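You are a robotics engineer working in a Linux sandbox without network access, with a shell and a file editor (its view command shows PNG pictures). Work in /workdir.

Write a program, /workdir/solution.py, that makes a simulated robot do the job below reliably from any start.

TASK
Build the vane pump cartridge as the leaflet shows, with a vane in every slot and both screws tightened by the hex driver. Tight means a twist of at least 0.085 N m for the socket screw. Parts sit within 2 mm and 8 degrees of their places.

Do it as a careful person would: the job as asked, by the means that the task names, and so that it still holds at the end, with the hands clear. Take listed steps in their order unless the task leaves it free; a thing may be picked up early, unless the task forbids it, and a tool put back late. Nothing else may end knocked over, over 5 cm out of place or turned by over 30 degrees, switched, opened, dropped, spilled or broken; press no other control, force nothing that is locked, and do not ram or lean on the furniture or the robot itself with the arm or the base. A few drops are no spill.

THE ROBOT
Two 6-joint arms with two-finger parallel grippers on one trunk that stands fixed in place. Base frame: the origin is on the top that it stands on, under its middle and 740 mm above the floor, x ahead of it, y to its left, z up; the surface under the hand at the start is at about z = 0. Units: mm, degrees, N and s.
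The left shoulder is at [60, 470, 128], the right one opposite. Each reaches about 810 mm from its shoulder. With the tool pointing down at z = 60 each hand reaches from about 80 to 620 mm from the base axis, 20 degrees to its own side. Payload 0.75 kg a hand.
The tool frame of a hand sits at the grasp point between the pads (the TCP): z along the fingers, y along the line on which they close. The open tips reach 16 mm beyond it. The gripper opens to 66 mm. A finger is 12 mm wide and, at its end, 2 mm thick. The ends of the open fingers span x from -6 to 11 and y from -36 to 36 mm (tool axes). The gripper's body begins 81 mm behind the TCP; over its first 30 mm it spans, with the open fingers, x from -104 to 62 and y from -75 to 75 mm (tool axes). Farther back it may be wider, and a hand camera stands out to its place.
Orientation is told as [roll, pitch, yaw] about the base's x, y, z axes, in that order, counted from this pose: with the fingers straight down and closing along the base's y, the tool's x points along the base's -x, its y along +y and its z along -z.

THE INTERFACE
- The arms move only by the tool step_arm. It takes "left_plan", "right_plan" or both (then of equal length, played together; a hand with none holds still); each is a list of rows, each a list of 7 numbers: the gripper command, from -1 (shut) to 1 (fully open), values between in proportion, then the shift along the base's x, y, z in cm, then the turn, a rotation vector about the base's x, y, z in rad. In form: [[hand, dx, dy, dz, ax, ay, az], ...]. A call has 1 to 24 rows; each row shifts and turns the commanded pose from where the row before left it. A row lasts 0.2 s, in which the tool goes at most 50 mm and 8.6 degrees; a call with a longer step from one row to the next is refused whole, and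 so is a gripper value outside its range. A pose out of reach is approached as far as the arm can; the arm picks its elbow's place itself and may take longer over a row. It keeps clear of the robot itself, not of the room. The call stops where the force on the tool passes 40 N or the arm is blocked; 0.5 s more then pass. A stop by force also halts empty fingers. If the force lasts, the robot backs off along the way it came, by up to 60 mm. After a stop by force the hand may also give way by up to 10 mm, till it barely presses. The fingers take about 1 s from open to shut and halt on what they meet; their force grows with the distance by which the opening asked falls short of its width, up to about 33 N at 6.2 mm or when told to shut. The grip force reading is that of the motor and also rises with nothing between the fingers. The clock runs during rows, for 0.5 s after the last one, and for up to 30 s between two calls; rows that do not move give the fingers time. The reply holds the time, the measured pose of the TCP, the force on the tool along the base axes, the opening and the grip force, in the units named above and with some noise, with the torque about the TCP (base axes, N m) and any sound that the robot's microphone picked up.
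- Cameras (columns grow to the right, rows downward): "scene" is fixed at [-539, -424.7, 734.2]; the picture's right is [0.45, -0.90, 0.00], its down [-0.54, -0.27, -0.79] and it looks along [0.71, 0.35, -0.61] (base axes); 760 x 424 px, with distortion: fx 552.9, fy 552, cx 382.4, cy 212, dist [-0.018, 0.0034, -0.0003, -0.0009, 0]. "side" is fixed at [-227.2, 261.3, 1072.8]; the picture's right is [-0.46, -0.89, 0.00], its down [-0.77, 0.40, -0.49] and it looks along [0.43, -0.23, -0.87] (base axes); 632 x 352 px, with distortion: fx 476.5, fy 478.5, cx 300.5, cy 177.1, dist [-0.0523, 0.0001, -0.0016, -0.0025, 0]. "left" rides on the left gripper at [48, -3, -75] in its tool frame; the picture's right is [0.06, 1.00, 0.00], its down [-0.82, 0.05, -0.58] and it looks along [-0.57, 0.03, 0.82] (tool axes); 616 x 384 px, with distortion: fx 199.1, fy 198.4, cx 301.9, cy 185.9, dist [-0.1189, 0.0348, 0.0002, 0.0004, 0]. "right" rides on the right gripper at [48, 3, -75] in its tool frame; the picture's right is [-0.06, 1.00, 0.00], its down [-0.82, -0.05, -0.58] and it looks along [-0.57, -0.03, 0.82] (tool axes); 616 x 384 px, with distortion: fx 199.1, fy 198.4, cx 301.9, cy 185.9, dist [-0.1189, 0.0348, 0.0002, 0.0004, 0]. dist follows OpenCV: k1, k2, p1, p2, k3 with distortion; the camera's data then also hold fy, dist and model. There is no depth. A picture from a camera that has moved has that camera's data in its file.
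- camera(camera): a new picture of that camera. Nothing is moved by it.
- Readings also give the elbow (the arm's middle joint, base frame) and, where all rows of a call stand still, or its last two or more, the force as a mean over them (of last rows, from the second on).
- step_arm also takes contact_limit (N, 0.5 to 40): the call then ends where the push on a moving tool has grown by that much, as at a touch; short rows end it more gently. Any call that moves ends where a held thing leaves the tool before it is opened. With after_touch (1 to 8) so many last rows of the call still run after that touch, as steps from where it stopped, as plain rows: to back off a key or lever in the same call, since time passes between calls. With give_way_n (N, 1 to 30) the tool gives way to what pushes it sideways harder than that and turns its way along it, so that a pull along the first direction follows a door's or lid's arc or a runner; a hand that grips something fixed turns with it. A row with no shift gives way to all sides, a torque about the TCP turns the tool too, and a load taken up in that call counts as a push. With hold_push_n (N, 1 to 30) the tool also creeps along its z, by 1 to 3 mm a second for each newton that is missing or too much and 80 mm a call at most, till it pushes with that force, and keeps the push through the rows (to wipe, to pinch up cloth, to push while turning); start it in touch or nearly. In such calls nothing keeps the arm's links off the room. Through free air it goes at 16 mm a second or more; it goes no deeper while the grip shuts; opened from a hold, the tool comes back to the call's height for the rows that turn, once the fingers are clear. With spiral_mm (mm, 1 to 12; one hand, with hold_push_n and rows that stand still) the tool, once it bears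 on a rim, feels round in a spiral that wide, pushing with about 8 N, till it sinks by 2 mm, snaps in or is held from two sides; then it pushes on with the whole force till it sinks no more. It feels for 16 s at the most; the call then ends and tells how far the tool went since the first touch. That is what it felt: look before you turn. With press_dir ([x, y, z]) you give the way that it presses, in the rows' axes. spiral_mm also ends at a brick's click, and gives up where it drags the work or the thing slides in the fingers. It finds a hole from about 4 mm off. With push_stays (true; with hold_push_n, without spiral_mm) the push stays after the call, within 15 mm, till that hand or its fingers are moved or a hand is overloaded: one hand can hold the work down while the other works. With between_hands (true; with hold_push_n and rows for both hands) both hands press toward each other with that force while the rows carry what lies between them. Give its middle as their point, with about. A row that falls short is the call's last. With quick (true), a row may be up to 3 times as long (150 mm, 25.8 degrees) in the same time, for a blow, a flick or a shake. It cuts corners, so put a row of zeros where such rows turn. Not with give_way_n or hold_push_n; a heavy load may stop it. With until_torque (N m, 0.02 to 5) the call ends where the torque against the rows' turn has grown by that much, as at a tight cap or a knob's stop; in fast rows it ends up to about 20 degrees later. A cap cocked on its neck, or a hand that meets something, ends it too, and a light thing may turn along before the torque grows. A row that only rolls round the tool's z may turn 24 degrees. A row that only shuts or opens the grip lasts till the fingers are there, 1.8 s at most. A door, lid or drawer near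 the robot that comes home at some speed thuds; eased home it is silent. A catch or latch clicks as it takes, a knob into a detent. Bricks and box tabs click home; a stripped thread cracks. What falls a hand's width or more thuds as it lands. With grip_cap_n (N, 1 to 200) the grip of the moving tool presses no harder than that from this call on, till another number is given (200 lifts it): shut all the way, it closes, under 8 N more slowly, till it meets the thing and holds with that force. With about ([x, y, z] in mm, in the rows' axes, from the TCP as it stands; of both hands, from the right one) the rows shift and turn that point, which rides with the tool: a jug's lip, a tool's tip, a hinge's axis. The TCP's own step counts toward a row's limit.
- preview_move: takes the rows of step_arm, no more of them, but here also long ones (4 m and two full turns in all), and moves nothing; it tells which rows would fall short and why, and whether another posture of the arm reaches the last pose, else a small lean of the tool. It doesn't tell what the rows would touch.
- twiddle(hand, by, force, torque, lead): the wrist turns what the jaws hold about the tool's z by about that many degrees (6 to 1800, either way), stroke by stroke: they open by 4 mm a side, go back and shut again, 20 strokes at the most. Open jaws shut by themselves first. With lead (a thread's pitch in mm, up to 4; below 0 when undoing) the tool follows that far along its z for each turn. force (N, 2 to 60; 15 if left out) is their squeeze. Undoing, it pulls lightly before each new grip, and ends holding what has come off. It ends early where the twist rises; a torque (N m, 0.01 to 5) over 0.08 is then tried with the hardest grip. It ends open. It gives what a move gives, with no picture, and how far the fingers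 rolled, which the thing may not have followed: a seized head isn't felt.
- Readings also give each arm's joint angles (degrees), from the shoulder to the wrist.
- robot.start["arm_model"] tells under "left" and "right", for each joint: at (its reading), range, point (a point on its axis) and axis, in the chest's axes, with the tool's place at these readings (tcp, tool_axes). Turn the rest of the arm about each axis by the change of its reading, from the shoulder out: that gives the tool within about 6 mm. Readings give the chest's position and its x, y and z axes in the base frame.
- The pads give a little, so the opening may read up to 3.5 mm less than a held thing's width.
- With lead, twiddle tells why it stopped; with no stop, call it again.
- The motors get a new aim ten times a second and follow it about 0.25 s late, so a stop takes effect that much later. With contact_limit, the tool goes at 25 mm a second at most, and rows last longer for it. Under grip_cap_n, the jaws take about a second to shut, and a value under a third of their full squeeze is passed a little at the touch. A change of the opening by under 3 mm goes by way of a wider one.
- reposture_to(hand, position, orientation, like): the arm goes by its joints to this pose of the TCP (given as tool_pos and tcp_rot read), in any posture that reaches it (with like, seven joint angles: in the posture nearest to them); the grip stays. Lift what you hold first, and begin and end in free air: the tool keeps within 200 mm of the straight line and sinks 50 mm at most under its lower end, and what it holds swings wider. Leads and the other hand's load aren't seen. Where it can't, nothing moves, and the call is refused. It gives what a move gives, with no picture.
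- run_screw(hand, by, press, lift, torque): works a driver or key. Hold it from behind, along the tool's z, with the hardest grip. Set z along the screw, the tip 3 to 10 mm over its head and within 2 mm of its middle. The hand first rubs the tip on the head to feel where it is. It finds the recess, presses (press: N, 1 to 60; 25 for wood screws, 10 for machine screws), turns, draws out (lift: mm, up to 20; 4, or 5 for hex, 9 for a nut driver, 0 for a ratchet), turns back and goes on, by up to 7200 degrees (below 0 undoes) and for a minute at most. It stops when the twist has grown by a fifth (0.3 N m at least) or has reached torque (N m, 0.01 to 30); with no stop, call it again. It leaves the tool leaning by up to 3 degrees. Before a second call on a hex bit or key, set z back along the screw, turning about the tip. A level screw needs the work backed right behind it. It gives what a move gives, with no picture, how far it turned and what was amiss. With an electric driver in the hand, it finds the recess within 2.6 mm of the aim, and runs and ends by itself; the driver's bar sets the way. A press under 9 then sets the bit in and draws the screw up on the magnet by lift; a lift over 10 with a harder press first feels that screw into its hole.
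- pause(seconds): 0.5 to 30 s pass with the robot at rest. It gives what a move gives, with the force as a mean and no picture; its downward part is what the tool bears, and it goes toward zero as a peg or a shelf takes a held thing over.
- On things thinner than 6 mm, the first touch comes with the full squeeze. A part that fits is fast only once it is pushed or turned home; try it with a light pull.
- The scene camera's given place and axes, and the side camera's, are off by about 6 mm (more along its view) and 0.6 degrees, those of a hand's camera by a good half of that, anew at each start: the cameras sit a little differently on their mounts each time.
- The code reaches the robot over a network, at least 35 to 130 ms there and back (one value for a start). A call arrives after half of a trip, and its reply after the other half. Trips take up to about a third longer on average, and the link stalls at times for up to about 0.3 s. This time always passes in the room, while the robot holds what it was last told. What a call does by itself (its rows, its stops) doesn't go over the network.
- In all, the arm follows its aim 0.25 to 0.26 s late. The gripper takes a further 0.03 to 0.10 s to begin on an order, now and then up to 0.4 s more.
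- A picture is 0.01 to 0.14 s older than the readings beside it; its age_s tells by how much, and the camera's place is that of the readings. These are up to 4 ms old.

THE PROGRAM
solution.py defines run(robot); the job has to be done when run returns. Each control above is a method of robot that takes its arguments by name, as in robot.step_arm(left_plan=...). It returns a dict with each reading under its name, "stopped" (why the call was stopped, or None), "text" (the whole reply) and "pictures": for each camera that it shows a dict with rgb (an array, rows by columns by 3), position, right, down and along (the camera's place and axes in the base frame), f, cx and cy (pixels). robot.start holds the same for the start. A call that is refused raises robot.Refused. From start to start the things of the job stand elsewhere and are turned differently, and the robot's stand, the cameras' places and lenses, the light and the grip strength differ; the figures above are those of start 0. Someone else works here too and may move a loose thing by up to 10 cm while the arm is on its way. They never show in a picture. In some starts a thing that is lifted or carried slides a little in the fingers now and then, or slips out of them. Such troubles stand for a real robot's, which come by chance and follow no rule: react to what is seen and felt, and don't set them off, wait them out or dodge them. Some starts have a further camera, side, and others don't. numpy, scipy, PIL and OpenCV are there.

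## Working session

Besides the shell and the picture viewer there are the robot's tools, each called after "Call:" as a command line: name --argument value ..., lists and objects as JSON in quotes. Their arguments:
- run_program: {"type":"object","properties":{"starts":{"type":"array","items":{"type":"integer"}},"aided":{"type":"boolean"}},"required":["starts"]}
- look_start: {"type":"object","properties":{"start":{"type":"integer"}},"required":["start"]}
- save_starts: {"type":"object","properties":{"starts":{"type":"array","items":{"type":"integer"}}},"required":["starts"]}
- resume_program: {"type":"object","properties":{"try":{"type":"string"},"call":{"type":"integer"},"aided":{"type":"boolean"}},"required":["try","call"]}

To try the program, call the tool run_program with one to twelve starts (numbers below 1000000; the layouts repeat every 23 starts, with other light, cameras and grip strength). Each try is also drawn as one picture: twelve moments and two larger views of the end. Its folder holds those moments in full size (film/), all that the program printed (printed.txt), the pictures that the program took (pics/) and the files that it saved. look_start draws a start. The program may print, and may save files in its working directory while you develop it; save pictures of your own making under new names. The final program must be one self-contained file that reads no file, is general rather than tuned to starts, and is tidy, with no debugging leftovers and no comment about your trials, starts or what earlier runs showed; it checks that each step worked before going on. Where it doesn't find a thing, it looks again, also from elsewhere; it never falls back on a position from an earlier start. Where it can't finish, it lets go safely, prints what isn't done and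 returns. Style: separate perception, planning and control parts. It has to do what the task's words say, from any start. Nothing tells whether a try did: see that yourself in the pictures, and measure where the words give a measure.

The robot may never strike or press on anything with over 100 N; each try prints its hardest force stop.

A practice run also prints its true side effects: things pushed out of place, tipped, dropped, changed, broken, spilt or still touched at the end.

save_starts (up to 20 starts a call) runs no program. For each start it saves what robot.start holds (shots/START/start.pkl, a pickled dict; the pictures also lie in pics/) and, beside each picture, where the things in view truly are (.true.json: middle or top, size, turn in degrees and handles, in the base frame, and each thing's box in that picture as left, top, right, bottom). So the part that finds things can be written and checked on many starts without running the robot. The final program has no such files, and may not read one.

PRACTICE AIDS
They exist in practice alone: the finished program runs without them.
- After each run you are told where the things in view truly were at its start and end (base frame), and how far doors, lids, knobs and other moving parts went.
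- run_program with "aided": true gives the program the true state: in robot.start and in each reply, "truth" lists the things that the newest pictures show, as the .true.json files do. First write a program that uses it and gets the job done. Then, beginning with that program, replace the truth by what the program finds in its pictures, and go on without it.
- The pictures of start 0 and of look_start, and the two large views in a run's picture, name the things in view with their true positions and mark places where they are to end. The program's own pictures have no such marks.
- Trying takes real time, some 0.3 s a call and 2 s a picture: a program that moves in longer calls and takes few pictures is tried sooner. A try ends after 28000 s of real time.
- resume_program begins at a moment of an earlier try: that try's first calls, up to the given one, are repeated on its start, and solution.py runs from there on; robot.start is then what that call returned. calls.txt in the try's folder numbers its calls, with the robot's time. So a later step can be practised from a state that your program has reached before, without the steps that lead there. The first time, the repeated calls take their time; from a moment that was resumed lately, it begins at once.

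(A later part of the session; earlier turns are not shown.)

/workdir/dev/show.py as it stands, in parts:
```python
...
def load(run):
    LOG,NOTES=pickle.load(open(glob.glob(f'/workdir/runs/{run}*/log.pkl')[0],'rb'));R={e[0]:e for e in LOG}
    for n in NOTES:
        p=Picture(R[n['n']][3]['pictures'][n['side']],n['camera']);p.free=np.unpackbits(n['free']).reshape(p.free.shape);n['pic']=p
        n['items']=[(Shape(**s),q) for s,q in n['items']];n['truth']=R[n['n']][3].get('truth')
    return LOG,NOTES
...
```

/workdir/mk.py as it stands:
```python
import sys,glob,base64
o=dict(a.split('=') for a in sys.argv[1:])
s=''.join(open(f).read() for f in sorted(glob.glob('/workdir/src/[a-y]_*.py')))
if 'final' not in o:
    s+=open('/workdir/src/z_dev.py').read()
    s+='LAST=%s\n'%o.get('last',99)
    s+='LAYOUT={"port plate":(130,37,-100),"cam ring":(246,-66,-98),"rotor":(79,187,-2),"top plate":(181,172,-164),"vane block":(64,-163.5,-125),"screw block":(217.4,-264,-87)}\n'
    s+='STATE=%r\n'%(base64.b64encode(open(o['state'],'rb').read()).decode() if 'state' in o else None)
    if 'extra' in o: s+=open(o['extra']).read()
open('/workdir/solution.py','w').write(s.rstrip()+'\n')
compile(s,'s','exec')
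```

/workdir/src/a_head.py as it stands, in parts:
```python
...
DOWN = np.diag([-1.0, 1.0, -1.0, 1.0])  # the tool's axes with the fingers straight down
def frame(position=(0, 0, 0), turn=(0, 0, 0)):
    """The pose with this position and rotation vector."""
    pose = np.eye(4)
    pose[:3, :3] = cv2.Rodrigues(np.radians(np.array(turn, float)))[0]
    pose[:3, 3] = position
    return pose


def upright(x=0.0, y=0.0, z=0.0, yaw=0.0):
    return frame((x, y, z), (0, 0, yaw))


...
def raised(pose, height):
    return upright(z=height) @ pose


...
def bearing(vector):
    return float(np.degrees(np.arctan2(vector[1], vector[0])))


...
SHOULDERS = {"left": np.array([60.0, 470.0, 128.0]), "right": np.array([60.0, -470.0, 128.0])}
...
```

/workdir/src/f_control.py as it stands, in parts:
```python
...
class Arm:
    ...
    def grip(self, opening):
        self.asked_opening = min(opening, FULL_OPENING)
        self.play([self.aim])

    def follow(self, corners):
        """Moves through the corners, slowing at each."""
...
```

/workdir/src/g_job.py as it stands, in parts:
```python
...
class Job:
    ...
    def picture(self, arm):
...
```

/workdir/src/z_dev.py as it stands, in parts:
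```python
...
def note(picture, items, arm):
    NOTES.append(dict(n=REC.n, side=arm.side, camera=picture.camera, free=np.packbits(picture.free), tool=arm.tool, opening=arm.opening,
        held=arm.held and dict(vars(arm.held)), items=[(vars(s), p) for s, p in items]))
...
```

Call:
resume_program --try "013_start0" --call 416 --aided true

```text
start 0: the program ran to its end; ended at 1003 s after 283 calls; force stops 0; side effects: wv driver is still touched; picture: runs/020_start0/film.png
truly, at the start (base frame, mm): port plate middle [130.0, 37.0, 16.0], turned -100.0 degrees; cam ring middle [246.0, -66.0, 10.0], turned -98.0 degrees; slotted rotor middle [79.0, 187.0, 10.0], turned -2.0 degrees; top plate middle [181.0, 172.0, 12.0], turned -164.0 degrees; vane middle [86.0, -96.0, 14.0], turned -35.0 degrees; vane middle [67.0, -124.0, 14.0], turned -35.0 degrees; vane middle [47.0, -151.0, 14.0], turned -35.0 degrees; vane middle [27.0, -179.0, 14.0], turned -35.0 degrees; vane middle [8.0, -207.0, 14.0], turned -35.0 degrees; vane middle [120.0, -120.0, 14.0], turned -35.0 degrees; vane middle [101.0, -148.0, 14.0], turned -35.0 degrees; vane middle [81.0, -176.0, 14.0], turned -35.0 degrees; vane middle [62.0, -203.0, 14.0], turned -35.0 degrees; vane middle [42.0, -231.0, 14.0], turned -35.0 degrees; locating pin middle [213.0, -179.0, 24.0], turned -87.0 degrees; locating pin middle [215.0, -217.0, 24.0], turned -87.0 degrees
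truly, at the end (base frame, mm): port plate middle [125.0, 2.0, 16.0], turned -170.0 degrees; cam ring middle [125.0, 2.0, 24.0], turned 10.0 degrees; top plate middle [125.0, 1.0, 46.0], turned -169.0 degrees; locating pin middle [105.0, -26.0, 24.0], turned 152.0 degrees; locating pin middle [144.0, 30.0, 24.0], turned -1.0 degrees; socket screw middle [147.0, -24.0, 34.0], turned 169.0 degrees; socket screw middle [103.0, 28.0, 29.0], turned -176.0 degrees; hex driver middle [99.0, 29.0, 132.0], turned -164.0 degrees; vane block middle [62.0, -177.0, 5.0], turned -125.0 degrees; screw block middle [215.0, -267.0, 17.0], turned -87.0 degrees; leaflet middle [463.0, 1.0, 133.0], turned -98.0 degrees
9, -176)] 
   down [ 0.2  0.1 -5. ] r -92.4 lag 0.1 3.5 -0.03 22.0 [(16, -170), (29, -176)] 
   down [ 0.3  1.1 -6.3] r -92.4 lag 0.1 3.3 0.01 22.0 [(16, -170), (29, -176)] 
   down [-0.   1.2 -6.8] r -92.4 lag 0.1 10.3 0.03 22.0 [(16, -170), (29, -176)] 
    [ 0.6  2.8 -6.7] r -72.8 lag 0.5 3.4 0.03 22.0 [(16, -170), (29, -176)] 
    [ 1.7  4.7 -6.8] r -52.6 lag 0.3 2.4 -0.01 22.0 [(16, -170), (29, -176)] 
    [ 2.2  5.6 -7.7] r -32.9 lag 0.6 1.4 0.02 22.0 [(16, -170), (29, -176)] 
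    [ 2.6  6.4 -8.4] r -12.7 lag 0.4 3.4 0.01 22.0 [(16, -170), (29, -176)] 
    [ 3.  6. -9.] r 7.2 lag 0.5 0.9 -0.01 22.0 [(16, -170), (29, -176)] 
    [ 2.6  5.1 -8.4] r 27.1 lag 0.6 -2.6 0.02 22.0 [(16, -170), (29, -176)] 
    [ 2.4  4.8 -8.8] r 46.9 lag 0.8 -2.8 0.05 22.0 [(16, -170), (29, -176)] 
    [ 1.8  5.4 -8.7] r 67.0 lag 0.7 -2.5 -0.01 22.0 [(16, -170), (29, -176)] 
    [ 2.   2.5 -9.3] r 87.3 lag 0.4 3.8 0.02 22.2 [(16, -170), (29, -176)] 
    [  1.9  -1.3 -10. ] r 107.2 lag 0.5 0.9 -0.01 22.2 [(16, -170), (29, -176)] 
    [  2.8  -2.5 -10.1] r 127.3 lag 0.4 3.7 -0.02 22.2 [(16, -170), (29, -176)] 
    [ 1.9 -5.4 -9.9] r 147.4 lag 0.3 -1.7 0.0 22.0 [(16, -170), (29, -176)] 
    [ 0.5 -4.6 -9.8] r 167.3 lag 0.4 2.1 0.04 22.0 [(16, -170), (29, -176)] 
   !! 695 step_arm [None, 'row 2 (row 2: joint 6 at its end (1 is at the shoulder); short by 0.0 mm and 10.0 degrees)']
    [-0.1 -5.2 -9.7] r 175.0 lag -347.3 0.5 0.0 22.0 [(16, -170), (29, -176)] 
   !! 697 step_arm [None, 'row 1 (row 1: joint 6 at its end (1 is at the shoulder); short by 1.0 mm and 19.0 degrees)']
   back [-0.1 -5.1 -9.5] r 175.0 lag -2.0 -1.1 0.04 22.0 [(16, -170), (29, -176)] 
   up [ 5.9 -5.2 14.5] r 175.1 lag -2.0 -6.9 0.03 22.0 [(16, -170), (29, -176)] 
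Traceback (most recent call last):
  File "solution.py", line 1163, in run
    EXTRA(job)
    ~~~~~^^^^^
  File "solution.py", line 1271, in EXTRA
    roll(arm,-done)
    ~~~~^^^^^^^^^^^
  File "solution.py", line 1205, in roll
    r=arm.link.call('step_arm',**{arm.side+'_plan':[np.r_[-1,s[:3]/10,np.radians(s[3:])].tolist()]*n},**k)
  File "solution.py", line 759, in call
    reply = getattr(self.robot, control)(**arguments)
  File "solution.py", line 1128, in f
    r = getattr(s.r, name)(**k); s.n += 1
Refused: the rows must be a list of 1 to 24 entries
```

```bash
cd /workdir && sed -n 8,235p runs/020*/printed.txt | sed 's/  */ /g; s/ 22.0 / /; s/[()]//g' | grep -v " up \| back \| look " | awk 'NR<150' | cut -c1-110
```

```text
 travel [ 3.91 1.59 -7.68 -1.32 -0.16 -0.63]
 held 48 54 tip [-0.49 0.28 98.24] grip [0.36 0.06] 0.69 c103
 above2 [-0.2 -0.3 3.1] r -108.3 lag -0.0 3.9 0.02 [16, -99, 34, -64] 
 down [-0. 0. 1.9] r -108.3 lag -0.0 12.3 0.06 [16, -99, 34, -64] 
 down [0. 0.1 1.8] r -108.3 lag -0.0 14.2 0.02 [16, -99, 34, -64] 
 [ 0.8 1. -0.5] r 26.0 lag 0.7 8.4 0.05 [16, -99, 34, -161] 
 [ 1.1 0.4 -1.4] r 161.1 lag 0.6 8.4 0.03 [16, -99, 33, 63] 
 held 48 54 tip [-0.39 -0.6 97.96] grip [0.42 0.1 ] 0.66 c96
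 above3 [-0. 0.5 3.6] r -108.3 lag -0.1 4.9 -0.02 [16, -99, 33, 65] 
 down [0.2 0.6 1.5] r -108.3 lag -0.2 13.4 -0.04 [16, -99, 33, 65] 
 down [0.3 0.8 1.4] r -108.3 lag -0.2 13.6 -0.03 [16, -99, 33, 65] 
 [ 1.4 0.9 -1.4] r 26.0 lag 0.5 12.8 0.01 [16, -99, 33, -46] 
 [-0.1 0.6 -1.8] r 161.1 lag 0.4 8.2 -0.01 [16, -100, 33, -180] 
 held 47 54 tip [-0.28 -0.6 97.64] grip [0.37 0.06] 0.70 c83
 above2 [0.1 0.4 0.6] r -108.0 lag -0.1 12.9 0.04 [16, -100, 33, -179] 
 down [0.1 0.8 0.6] r -108.0 lag -0.2 14.0 0.0 [16, -100, 33, -179] 
 [ 0.3 -1.2 -2. ] r 26.2 lag 0.6 3.6 0.02 [16, -100, 32, 85] 
 [-1.3 -0.5 -2.1] r 161.1 lag 0.7 10.9 0.01 [16, -100, 32, -50] 
 held 48 54 tip [ 1.57 0.51 97.64] grip [0.25 0.05] 0.67 c106
 above2 [0. 0.2 0.5] r -107.7 lag 0.1 5.9 0.01 [16, -100, 32, -50] 
 down [-0.4 0.1 -0.2] r -107.7 lag 0.1 13.8 0.03 [16, -100, 32, -50] 
 down [-0.5 0.3 -0.2] r -107.7 lag 0.1 14.8 0.02 [16, -100, 32, -50] 
 [-0.5 0.2 -2.6] r 26.6 lag 0.8 5.2 0.0 [16, -100, 32, -163] 
 [-0.3 1.7 -3.1] r 161.6 lag 0.8 5.9 0.03 [16, -100, 31, 62] 
 held 48 54 tip [ 0.62 0.09 97.55] grip [0.31 0.12] 0.66 c91
 above3 [-0.3 1.1 1. ] r -108.0 lag -0.2 4.3 -0.01 [16, -100, 31, 64] 
 down [-0.2 1.6 0.6] r -108.0 lag -0.2 9.8 0.03 [16, -100, 31, 64] 
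 [-0.5 -1. -3.1] r 26.1 lag 0.7 0.9 0.01 [16, -100, 31, -35] 
 [-0.3 0.7 -3.6] r 161.4 lag 0.4 8.2 -0.02 [16, -100, 31, -170] 
 held 44 54 tip [ 0.5 0.09 97.52] grip [0.39 0.11] 0.67 c108
 above3 [-1. 0.1 1.1] r -108.4 lag 0.2 4.1 0.0 [16, -100, 31, -170] 
 down [-0.2 0.5 -1.6] r -108.4 lag 0.2 14.0 0.02 [16, -100, 31, -170] 
 down [-0. 1.1 -1.7] r -108.4 lag 0.2 14.0 -0.01 [16, -100, 31, -170] 
 [ 0.4 -0.1 -4.3] r 26.3 lag 0.5 9.5 -0.02 [16, -100, 30, 72] 
 [-0.6 -0.6 -4.7] r 160.9 lag 0.9 3.1 0.0 [16, -100, 30, -61] 
 held 49 54 tip [ 0.65 0.26 97.29] grip [0.36 0.07] 0.71 c114
 above6 [ 0.3 -0.1 -1.7] r -108.0 lag 0.2 7.2 0.03 [16, -100, 30, -60] 
 down [ 0.4 -0.1 -2.1] r -108.0 lag 0.2 10.8 0.03 [16, -100, 30, -60] 
 down [ 0.4 -0.1 -2.1] r -108.0 lag 0.2 13.6 0.01 [16, -100, 30, -60] 
 [ 0.5 0.4 -2.2] r -88.4 lag 0.6 11.0 0.05 [16, -100, 30, -74] 
 [ 0.5 0.3 -4.5] r -68.3 lag 0.5 6.8 0.0 [16, -100, 30, -74] 
 [ 0.7 -0.1 -4.6] r -48.3 lag 0.5 8.3 0.02 [16, -100, 30, -94] 
 [ 0.7 -0.7 -4.5] r -28.4 lag 0.6 2.8 0.05 [16, -100, 30, -114] 
 [ 0.7 -0.5 -4.5] r -8.5 lag 0.7 12.4 0.05 [16, -100, 30, -134] 
 held 45 54 tip [-0.3 0.69 97.15] grip [0.43 0.14] 0.67 c101
 above2 [ 0.4 -0.1 0. ] r -107.9 lag -0.1 3.7 0.0 [16, -100, 30, -132] 
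 down [ 0.5 -0.7 -2.6] r -107.9 lag -0.1 14.1 0.0 [16, -100, 30, -132] 
 down [ 0.7 0.2 -2.7] r -107.9 lag -0.1 16.3 0.03 [16, -100, 30, -132] 
 [ 1.1 0.2 -2.8] r -88.8 lag 0.8 13.0 0.03 [16, -100, 30, -150] 
 [ 1.1 0.3 -2.9] r -68.6 lag 0.6 17.7 0.02 [16, -100, 30, -170] 
 [ 0.8 0.5 -2.9] r -48.8 lag 0.8 12.8 0.05 [16, -100, 30, 171] 
 [ 0.9 0.4 -3. ] r -28.6 lag 0.6 7.5 -0.01 [16, -100, 30, 151] 
 [ 0.8 1.4 -3.1] r -8.6 lag 0.6 5.4 0.02 [16, -100, 30, 132] 
 held 52 54 tip [ 1.49 1.2 96.93] grip [0.37 0.04] 0.71 c106
 above3 [-0.3 0.3 -0.6] r -107.5 lag -0.1 4.1 -0.01 [16, -100, 30, 132] 
 down [ 0.5 -0.1 -2.6] r -107.5 lag -0.1 12.5 -0.04 [16, -100, 30, 132] 
 down [ 0.5 -0.1 -2.6] r -107.5 lag -0.1 16.7 -0.04 [16, -100, 30, 132] 
 [ 0.4 -0.5 -4.8] r -88.2 lag 0.6 11.7 0.0 [16, -100, 30, 126] 
 [ 0.4 -0.4 -4.9] r -68.0 lag 0.4 2.0 0.02 [16, -100, 29, 106] 
 [ 0.2 -0.5 -5. ] r -48.2 lag 0.6 6.9 0.03 [16, -100, 29, 86] 
 [ 0. -0.2 -4.9] r -28.3 lag 0.7 0.0 0.02 [16, -100, 29, 66] 
 [ 0.1 -0.3 -5. ] r -8.2 lag 0.6 4.3 0.03 [16, -100, 29, 46] 
 held 49 54 tip [ 0.64 0.94 96.96] grip [0.38 0.12] 0.67 c127
 above1 [ 0.1 -0.3 -1.8] r -107.9 lag 0.0 3.2 -0.03 [16, -100, 29, 48] 
 down [ 0.5 -0.6 -3.1] r -108.0 lag 0.1 10.2 -0.02 [16, -100, 29, 48] 
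 down [ 0.4 -0.6 -3.1] r -108.0 lag 0.1 12.9 -0.01 [16, -100, 29, 48] 
 [ 0.4 -0.7 -3.1] r -88.8 lag 0.9 3.9 0.03 [16, -100, 29, 32] 
 [ 0.5 -0.7 -2.9] r -68.6 lag 0.7 10.0 0.01 [16, -100, 29, 17] 
 [ 0.1 -0.7 -3. ] r -48.6 lag 0.7 10.6 0.03 [16, -100, 29, 0] 
 [-0. -0.7 -3. ] r -28.4 lag 0.5 12.8 0.01 [16, -100, 29, -3] 
 [-0.2 -0.8 -3.3] r -8.5 lag 0.6 4.3 0.04 [16, -100, 29, -2] 
 held 48 54 tip [ 0.05 0.86 96.96] grip [0.19 0.16] 0.68 c121
 above2 [-0.2 0.3 -0. ] r -107.6 lag -0.2 3.5 -0.01 [16, -100, 29, -2] 
 down [-0.1 -0.6 -3. ] r -107.8 lag 0.0 12.1 -0.02 [16, -100, 29, -2] 
 down [ 0.3 0.1 -3.1] r -107.8 lag 0.0 15.3 -0.01 [16, -100, 29, -2] 
 [ 0.3 -0.1 -3.1] r -88.3 lag 0.5 9.7 0.05 [16, -100, 29, -19] 
 [ 0.4 -0. -3.2] r -68.3 lag 0.5 10.4 0.02 [16, -100, 29, -34] 
 [ 0.6 -0.3 -5.4] r -48.2 lag 0.4 11.7 0.03 [16, -100, 29, -35] 
 [-0. 0.6 -5.5] r -28.5 lag 0.7 12.6 0.01 [16, -100, 29, -55] 
 [ 0.4 0.6 -5.5] r -8.4 lag 0.6 4.1 0.02 [16, -100, 29, -60] 
 held 48 54 tip [-1.69 0.61 96.79] grip [0.21 0.12] 0.69 c96
 above1 [-0.1 -0.2 -2.2] r -107.9 lag 0.3 4.3 0.06 [16, -100, 29, -59] 
 down [-0. -0.4 -3.1] r -107.9 lag 0.2 9.6 0.04 [16, -100, 29, -59] 
 down [ 0.1 0. -3.3] r -107.9 lag 0.2 13.8 -0.04 [16, -100, 29, -59] 
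 [ 0.2 -0. -4.5] r -88.0 lag 0.3 7.8 0.02 [16, -100, 29, -58] 
 [ 0.2 0.3 -5.5] r -68.6 lag 0.9 0.8 0.09 [16, -100, 29, -60] 
 [ 0.1 0.4 -5.5] r -49.6 lag 1.9 3.6 0.23 [16, -100, 29, -78] 
 [ 0.1 0.2 -5.8] r -44.6 lag 1.9 -1.6 0.31 [16, -100, 29, -82] 
 held 46 54 tip [-0.93 0.77 96.75] grip [0.26 0.11] 0.62 c112
 above-1 [-0.5 0.6 1.2] r -107.7 lag 0.3 4.7 0.0 [16, -100, 29, -82] 
 down [ 0.1 -0.5 -5.4] r -107.7 lag 0.3 4.3 0.0 [16, -100, 29, -82] 
 down [ 0.3 0.1 -5.5] r -107.7 lag 0.3 14.7 0.01 [16, -100, 29, -82] 
 down [ 1. 0.8 -5.6] r -107.6 lag 0.2 16.0 0.04 [16, -100, 29, -82] 
 [ 0.7 1. -5.7] r -90.3 lag 2.9 12.0 0.37 [16, -101, 29, -95] 
 [ 0.2 1.3 -5.8] r -85.3 lag 2.9 14.3 0.43 [16, -102, 29, -99] 
 held 47 54 tip [-1.55 0.43 96.48] grip [0.09 0.11] 0.68 c89
 above1 [ 0.2 0.2 -1.6] r -105.8 lag 0.2 4.3 -0.02 [16, -102, 29, -100] 
 down [ 0.2 -0.3 -4.5] r -105.8 lag 0.2 7.1 -0.01 [16, -102, 29, -100] 
 down [-0.2 -0.3 -5.3] r -105.8 lag 0.2 12.9 -0.01 [16, -102, 29, -100] 
 down [-0.1 0.6 -5.4] r -105.8 lag 0.2 14.9 0.01 [16, -102, 29, -100] 
 [ 0.1 0.7 -5.4] r -86.7 lag 1.1 6.4 0.1 [16, -102, 29, -100] 
 [-0.5 3.6 -5.7] r -68.6 lag 3.0 11.8 0.43 22.2 [16, -112, 29, -115] 
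 [-0. 3.8 -5.8] r -63.7 lag 3.1 7.3 0.42 22.2 [16, -115, 29, -120] 
 [ 0.3 4.3 -5.8] r -58.5 lag 2.9 10.2 0.38 22.2 [16, -120, 29, -125] 
 [ 0.7 4.5 -5.8] r -53.7 lag 3.1 9.4 0.46 22.2 [16, -125, 29, -130] 
 [ 1.1 4.6 -5.7] r -48.6 lag 3.0 10.2 0.5 22.2 [16, -130, 29, -135] 
 [ 1.5 4.7 -5.7] r -43.7 lag 3.1 12.2 0.46 22.2 [16, -134, 29, -140] 
 [ 1.9 4.7 -6. ] r -38.4 lag 2.8 8.9 0.4 22.2 [16, -140, 29, -145] 
 [ 2.4 4.7 -6. ] r -33.8 lag 3.2 8.6 0.45 22.2 [16, -144, 29, -149] 
 [ 3.6 4.7 -5.8] r -28.7 lag 3.1 9.0 0.43 22.2 [16, -149, 29, -155] 
 [ 4. 4.8 -5.9] r -23.8 lag 3.2 10.8 0.48 22.2 [16, -153, 29, -159] 
 [ 4.3 4.8 -5.9] r -18.8 lag 3.2 8.5 0.42 22.2 [16, -158, 29, -164] 
 [ 4.4 4.9 -5.9] r -13.6 lag 3.0 9.5 0.39 22.2 [16, -163, 29, -170] 
 [ 4.8 4.6 -5.9] r -8.7 lag 3.1 6.7 0.5 22.2 [16, -168, 29, -174] 
 held 51 54 tip [-4.02 -0.77 96.04] grip [0.17 0.01] 0.67 c51
 above-1 [ 0.6 -0.7 -1.2] r -99.2 lag -0.1 11.4 0.03 22.2 [16, -170, 29, -176] 
 down [ 0.6 -0.3 -1.3] r -99.2 lag -0.1 12.9 0.04 22.2 [16, -170, 29, -176] 
 [ 1.3 2.3 -1.3] r -80.1 lag 0.8 12.8 0.07 22.2 [16, -170, 29, -176] 
 [ 2.1 3.4 -1.3] r -59.9 lag 0.6 4.9 0.03 22.2 [16, -170, 29, -176] 
 [ 3.3 3.9 -1.3] r -39.8 lag 0.5 4.8 0.04 22.2 [16, -170, 29, -176] 
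 [ 2.2 3.9 -5.3] r -19.6 lag 0.3 2.2 0.02 22.2 [16, -170, 29, -176] 
 [ 3.5 4.2 -6.2] r 0.1 lag 0.6 4.4 0.02 22.2 [16, -170, 29, -176] 
 held 51 54 tip [-5.84 0. 95.84] grip [0.1 0.03] 0.70 c50
 above2 [-0. 0.3 0.1] r -92.4 lag 0.2 3.3 0.04 [16, -170, 29, -176] 
 down [ 0.2 0.1 -5. ] r -92.4 lag 0.1 3.5 -0.03 [16, -170, 29, -176] 
 down [ 0.3 1.1 -6.3] r -92.4 lag 0.1 3.3 0.01 [16, -170, 29, -176] 
 down [-0. 1.2 -6.8] r -92.4 lag 0.1 10.3 0.03 [16, -170, 29, -176] 
 [ 0.6 2.8 -6.7] r -72.8 lag 0.5 3.4 0.03 [16, -170, 29, -176] 
 [ 1.7 4.7 -6.8] r -52.6 lag 0.3 2.4 -0.01 [16, -170, 29, -176] 
 [ 2.2 5.6 -7.7] r -32.9 lag 0.6 1.4 0.02 [16, -170, 29, -176] 
 [ 2.6 6.4 -8.4] r -12.7 lag 0.4 3.4 0.01 [16, -170, 29, -176] 
 [ 3. 6. -9.] r 7.2 lag 0.5 0.9 -0.01 [16, -170, 29, -176] 
 [ 2.6 5.1 -8.4] r 27.1 lag 0.6 -2.6 0.02 [16, -170, 29, -176] 
 [ 2.4 4.8 -8.8] r 46.9 lag 0.8 -2.8 0.05 [16, -170, 29, -176] 
 [ 1.8 5.4 -8.7] r 67.0 lag 0.7 -2.5 -0.01 [16, -170, 29, -176] 
 [ 2. 2.5 -9.3] r 87.3 lag 0.4 3.8 0.02 22.2 [16, -170, 29, -176] 
 [ 1.9 -1.3 -10. ] r 107.2 lag 0.5 0.9 -0.01 22.2 [16, -170, 29, -176] 
 [ 2.8 -2.5 -10.1] r 127.3 lag 0.4 3.7 -0.02 22.2 [16, -170, 29, -176] 
 [ 1.9 -5.4 -9.9] r 147.4 lag 0.3 -1.7 0.0 [16, -170, 29, -176] 
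 [ 0.5 -4.6 -9.8] r 167.3 lag 0.4 2.1 0.04 [16, -170, 29, -176] 
 !! 695 step_arm [None, 'row 2 row 2: joint 6 at its end 1 is at the shoulder; short by 0.0 mm and 10.0 degree
 [-0.1 -5.2 -9.7] r 175.0 lag -347.3 0.5 0.0 [16, -170, 29, -176] 
 !! 697 step_arm [None, 'row 1 row 1: joint 6 at its end 1 is at the shoulder; short by 1.0 mm and 19.0 degree
Traceback most recent call last:
 File "solution.py", line 1163, in run
 EXTRAjob
 ~~~~~^^^^^
 File "solution.py", line 1271, in EXTRA
 rollarm,-done
```

```bash
cd /workdir && python3 - <<'EOF'
import pickle
for s in range(23):
    d=pickle.load(open(f'shots/{s}/start.pkl','rb'));print(s,d['left_tool_pos'],d['left_tcp_rot'],d['right_tool_pos'],d['right_tcp_rot'],list(d['pictures']))
EOF
cat > dev/x6.py <<'EOF'
def EXTRA(job):
    for arm in job.arms.values():
        t=arm.tool;arm.aim=arm.sent=upright(*t[:3,3],bearing(t[:,1])-90)@DOWN
    def view(arm,x,y):
        s=np.sign(SHOULDERS[arm.side][1]);T=upright(0,0,0,-90*s)@DOWN@frame(turn=(0,7,0));T[:3,3]=(x,y*s,300)-(T@arm.mount)[:3,3];return T
    for arm in job.arms.values():
        arm.follow([raised(arm.aim,max(0,225-arm.aim[2,3])),view(arm,220,380)])
    for arm in job.arms.values():
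        for i,(x,y) in enumerate(((220,380),(130,270),(130,160),(150,50))):
            arm.follow([view(arm,x,y)]);note(job.picture(arm),[],arm)
            if i==0:
                arm.grip(20);note(job.picture(arm),[],arm);arm.asked_opening=66
        arm.follow([view(arm,220,380)])
EOF
python3 mk.py last=0 extra=dev/x6.py
```

```text
0 [395.6, 469.4, 203.3] [0.1, 0.8, 0.0] [315.1, -342.6, 323.3] [-0.4, 0.7, 0.0] ['scene', 'right', 'left', 'side']
1 [331.4, 473.4, 267.1] [-0.1, 0.7, -0.1] [395.0, -470.3, 203.0] [-0.1, 0.9, 0.1] ['scene', 'right', 'left', 'side']
2 [395.3, 469.3, 203.5] [0.1, 0.8, -0.1] [290.1, -301.3, 317.7] [-0.5, 0.6, 0.1] ['scene', 'right', 'left', 'side']
3 [288.6, 353.5, 268.9] [0.3, 0.7, -0.1] [289.2, 9.9, 210.7] [-0.9, 0.4, 0.1] ['scene', 'right', 'left', 'side']
4 [395.4, 469.4, 203.2] [0.1, 0.8, 0.0] [332.3, -392.7, 325.8] [-0.3, 0.7, 0.0] ['scene', 'right', 'left', 'side']
5 [396.5, 469.5, 241.6] [0.2, 0.8, 0.0] [322.7, -387.0, 247.6] [-0.3, 0.7, 0.1] ['scene', 'right', 'left', 'side']
6 [396.2, 470.4, 248.1] [-0.1, 0.8, 0.0] [312.4, -487.4, 254.3] [0.1, 0.7, 0.0] ['scene', 'right', 'left', 'side']
7 [395.9, 470.8, 203.5] [0.1, 0.7, -0.1] [286.5, -438.7, 333.4] [-0.2, 0.6, 0.0] ['scene', 'right', 'left', 'side']
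8 [395.9, 469.8, 238.6] [0.1, 0.8, 0.0] [292.3, -447.5, 244.7] [0.0, 0.5, 0.0] ['scene', 'right', 'left', 'side']
9 [396.6, 470.7, 273.3] [0.0, 0.9, -0.1] [319.4, -331.6, 279.3] [-0.3, 0.5, 0.0] ['scene', 'right', 'left', 'side']
10 [287.3, -11.0, 211.3] [0.9, 0.4, -0.3] [322.2, -462.4, 298.5] [0.0, 0.7, 0.1] ['scene', 'right', 'left', 'side']
11 [296.0, 364.0, 342.8] [0.2, 0.6, 0.0] [288.6, 0.8, 210.8] [-0.9, 0.5, 0.2] ['scene', 'right', 'left', 'side']
12 [341.7, 436.2, 258.3] [0.0, 0.8, 0.0] [395.4, -470.8, 203.2] [-0.1, 0.8, 0.1] ['scene', 'right', 'left', 'side']
13 [396.5, 470.4, 256.8] [-0.1, 0.8, 0.0] [319.4, -385.1, 261.5] [-0.4, 0.5, -0.3] ['scene', 'right', 'left', 'side']
14 [395.6, 469.3, 232.3] [0.1, 0.9, -0.1] [357.5, -383.8, 238.5] [-0.2, 0.7, 0.1] ['scene', 'right', 'left', 'side']
15 [395.5, 469.1, 203.3] [0.1, 0.8, -0.1] [312.3, -433.1, 327.2] [-0.1, 0.6, 0.1] ['scene', 'right', 'left', 'side']
16 [396.9, 470.7, 275.3] [0.0, 0.7, 0.0] [309.3, -361.3, 280.8] [-0.4, 0.6, 0.1] ['scene', 'right', 'left', 'side']
17 [395.8, 470.5, 203.4] [0.1, 0.7, -0.2] [314.4, -440.2, 309.4] [0.0, 0.7, 0.0] ['scene', 'right', 'left', 'side']
18 [311.8, 477.2, 288.2] [0.0, 0.7, 0.1] [395.4, -469.5, 203.6] [0.1, 0.8, -0.1] ['scene', 'right', 'left', 'side']
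19 [288.6, -3.3, 214.1] [0.3, 0.2, -0.3] [321.1, -374.2, 291.2] [-0.3, 0.6, 0.0] ['scene', 'right', 'left', 'side']
20 [288.5, -9.2, 210.7] [1.0, 0.4, -0.2] [387.5, -412.7, 282.3] [-0.3, 0.8, 0.0] ['scene', 'right', 'left', 'side']
21 [396.8, 470.3, 270.7] [-0.1, 0.7, 0.0] [279.7, -355.9, 275.2] [-0.3, 0.5, 0.0] ['scene', 'right', 'left', 'side']
22 [291.0, 337.5, 274.2] [0.5, 0.7, -0.1] [395.6, -469.3, 203.5] [0.1, 0.7, -0.1] ['scene', 'right', 'left', 'side']
```

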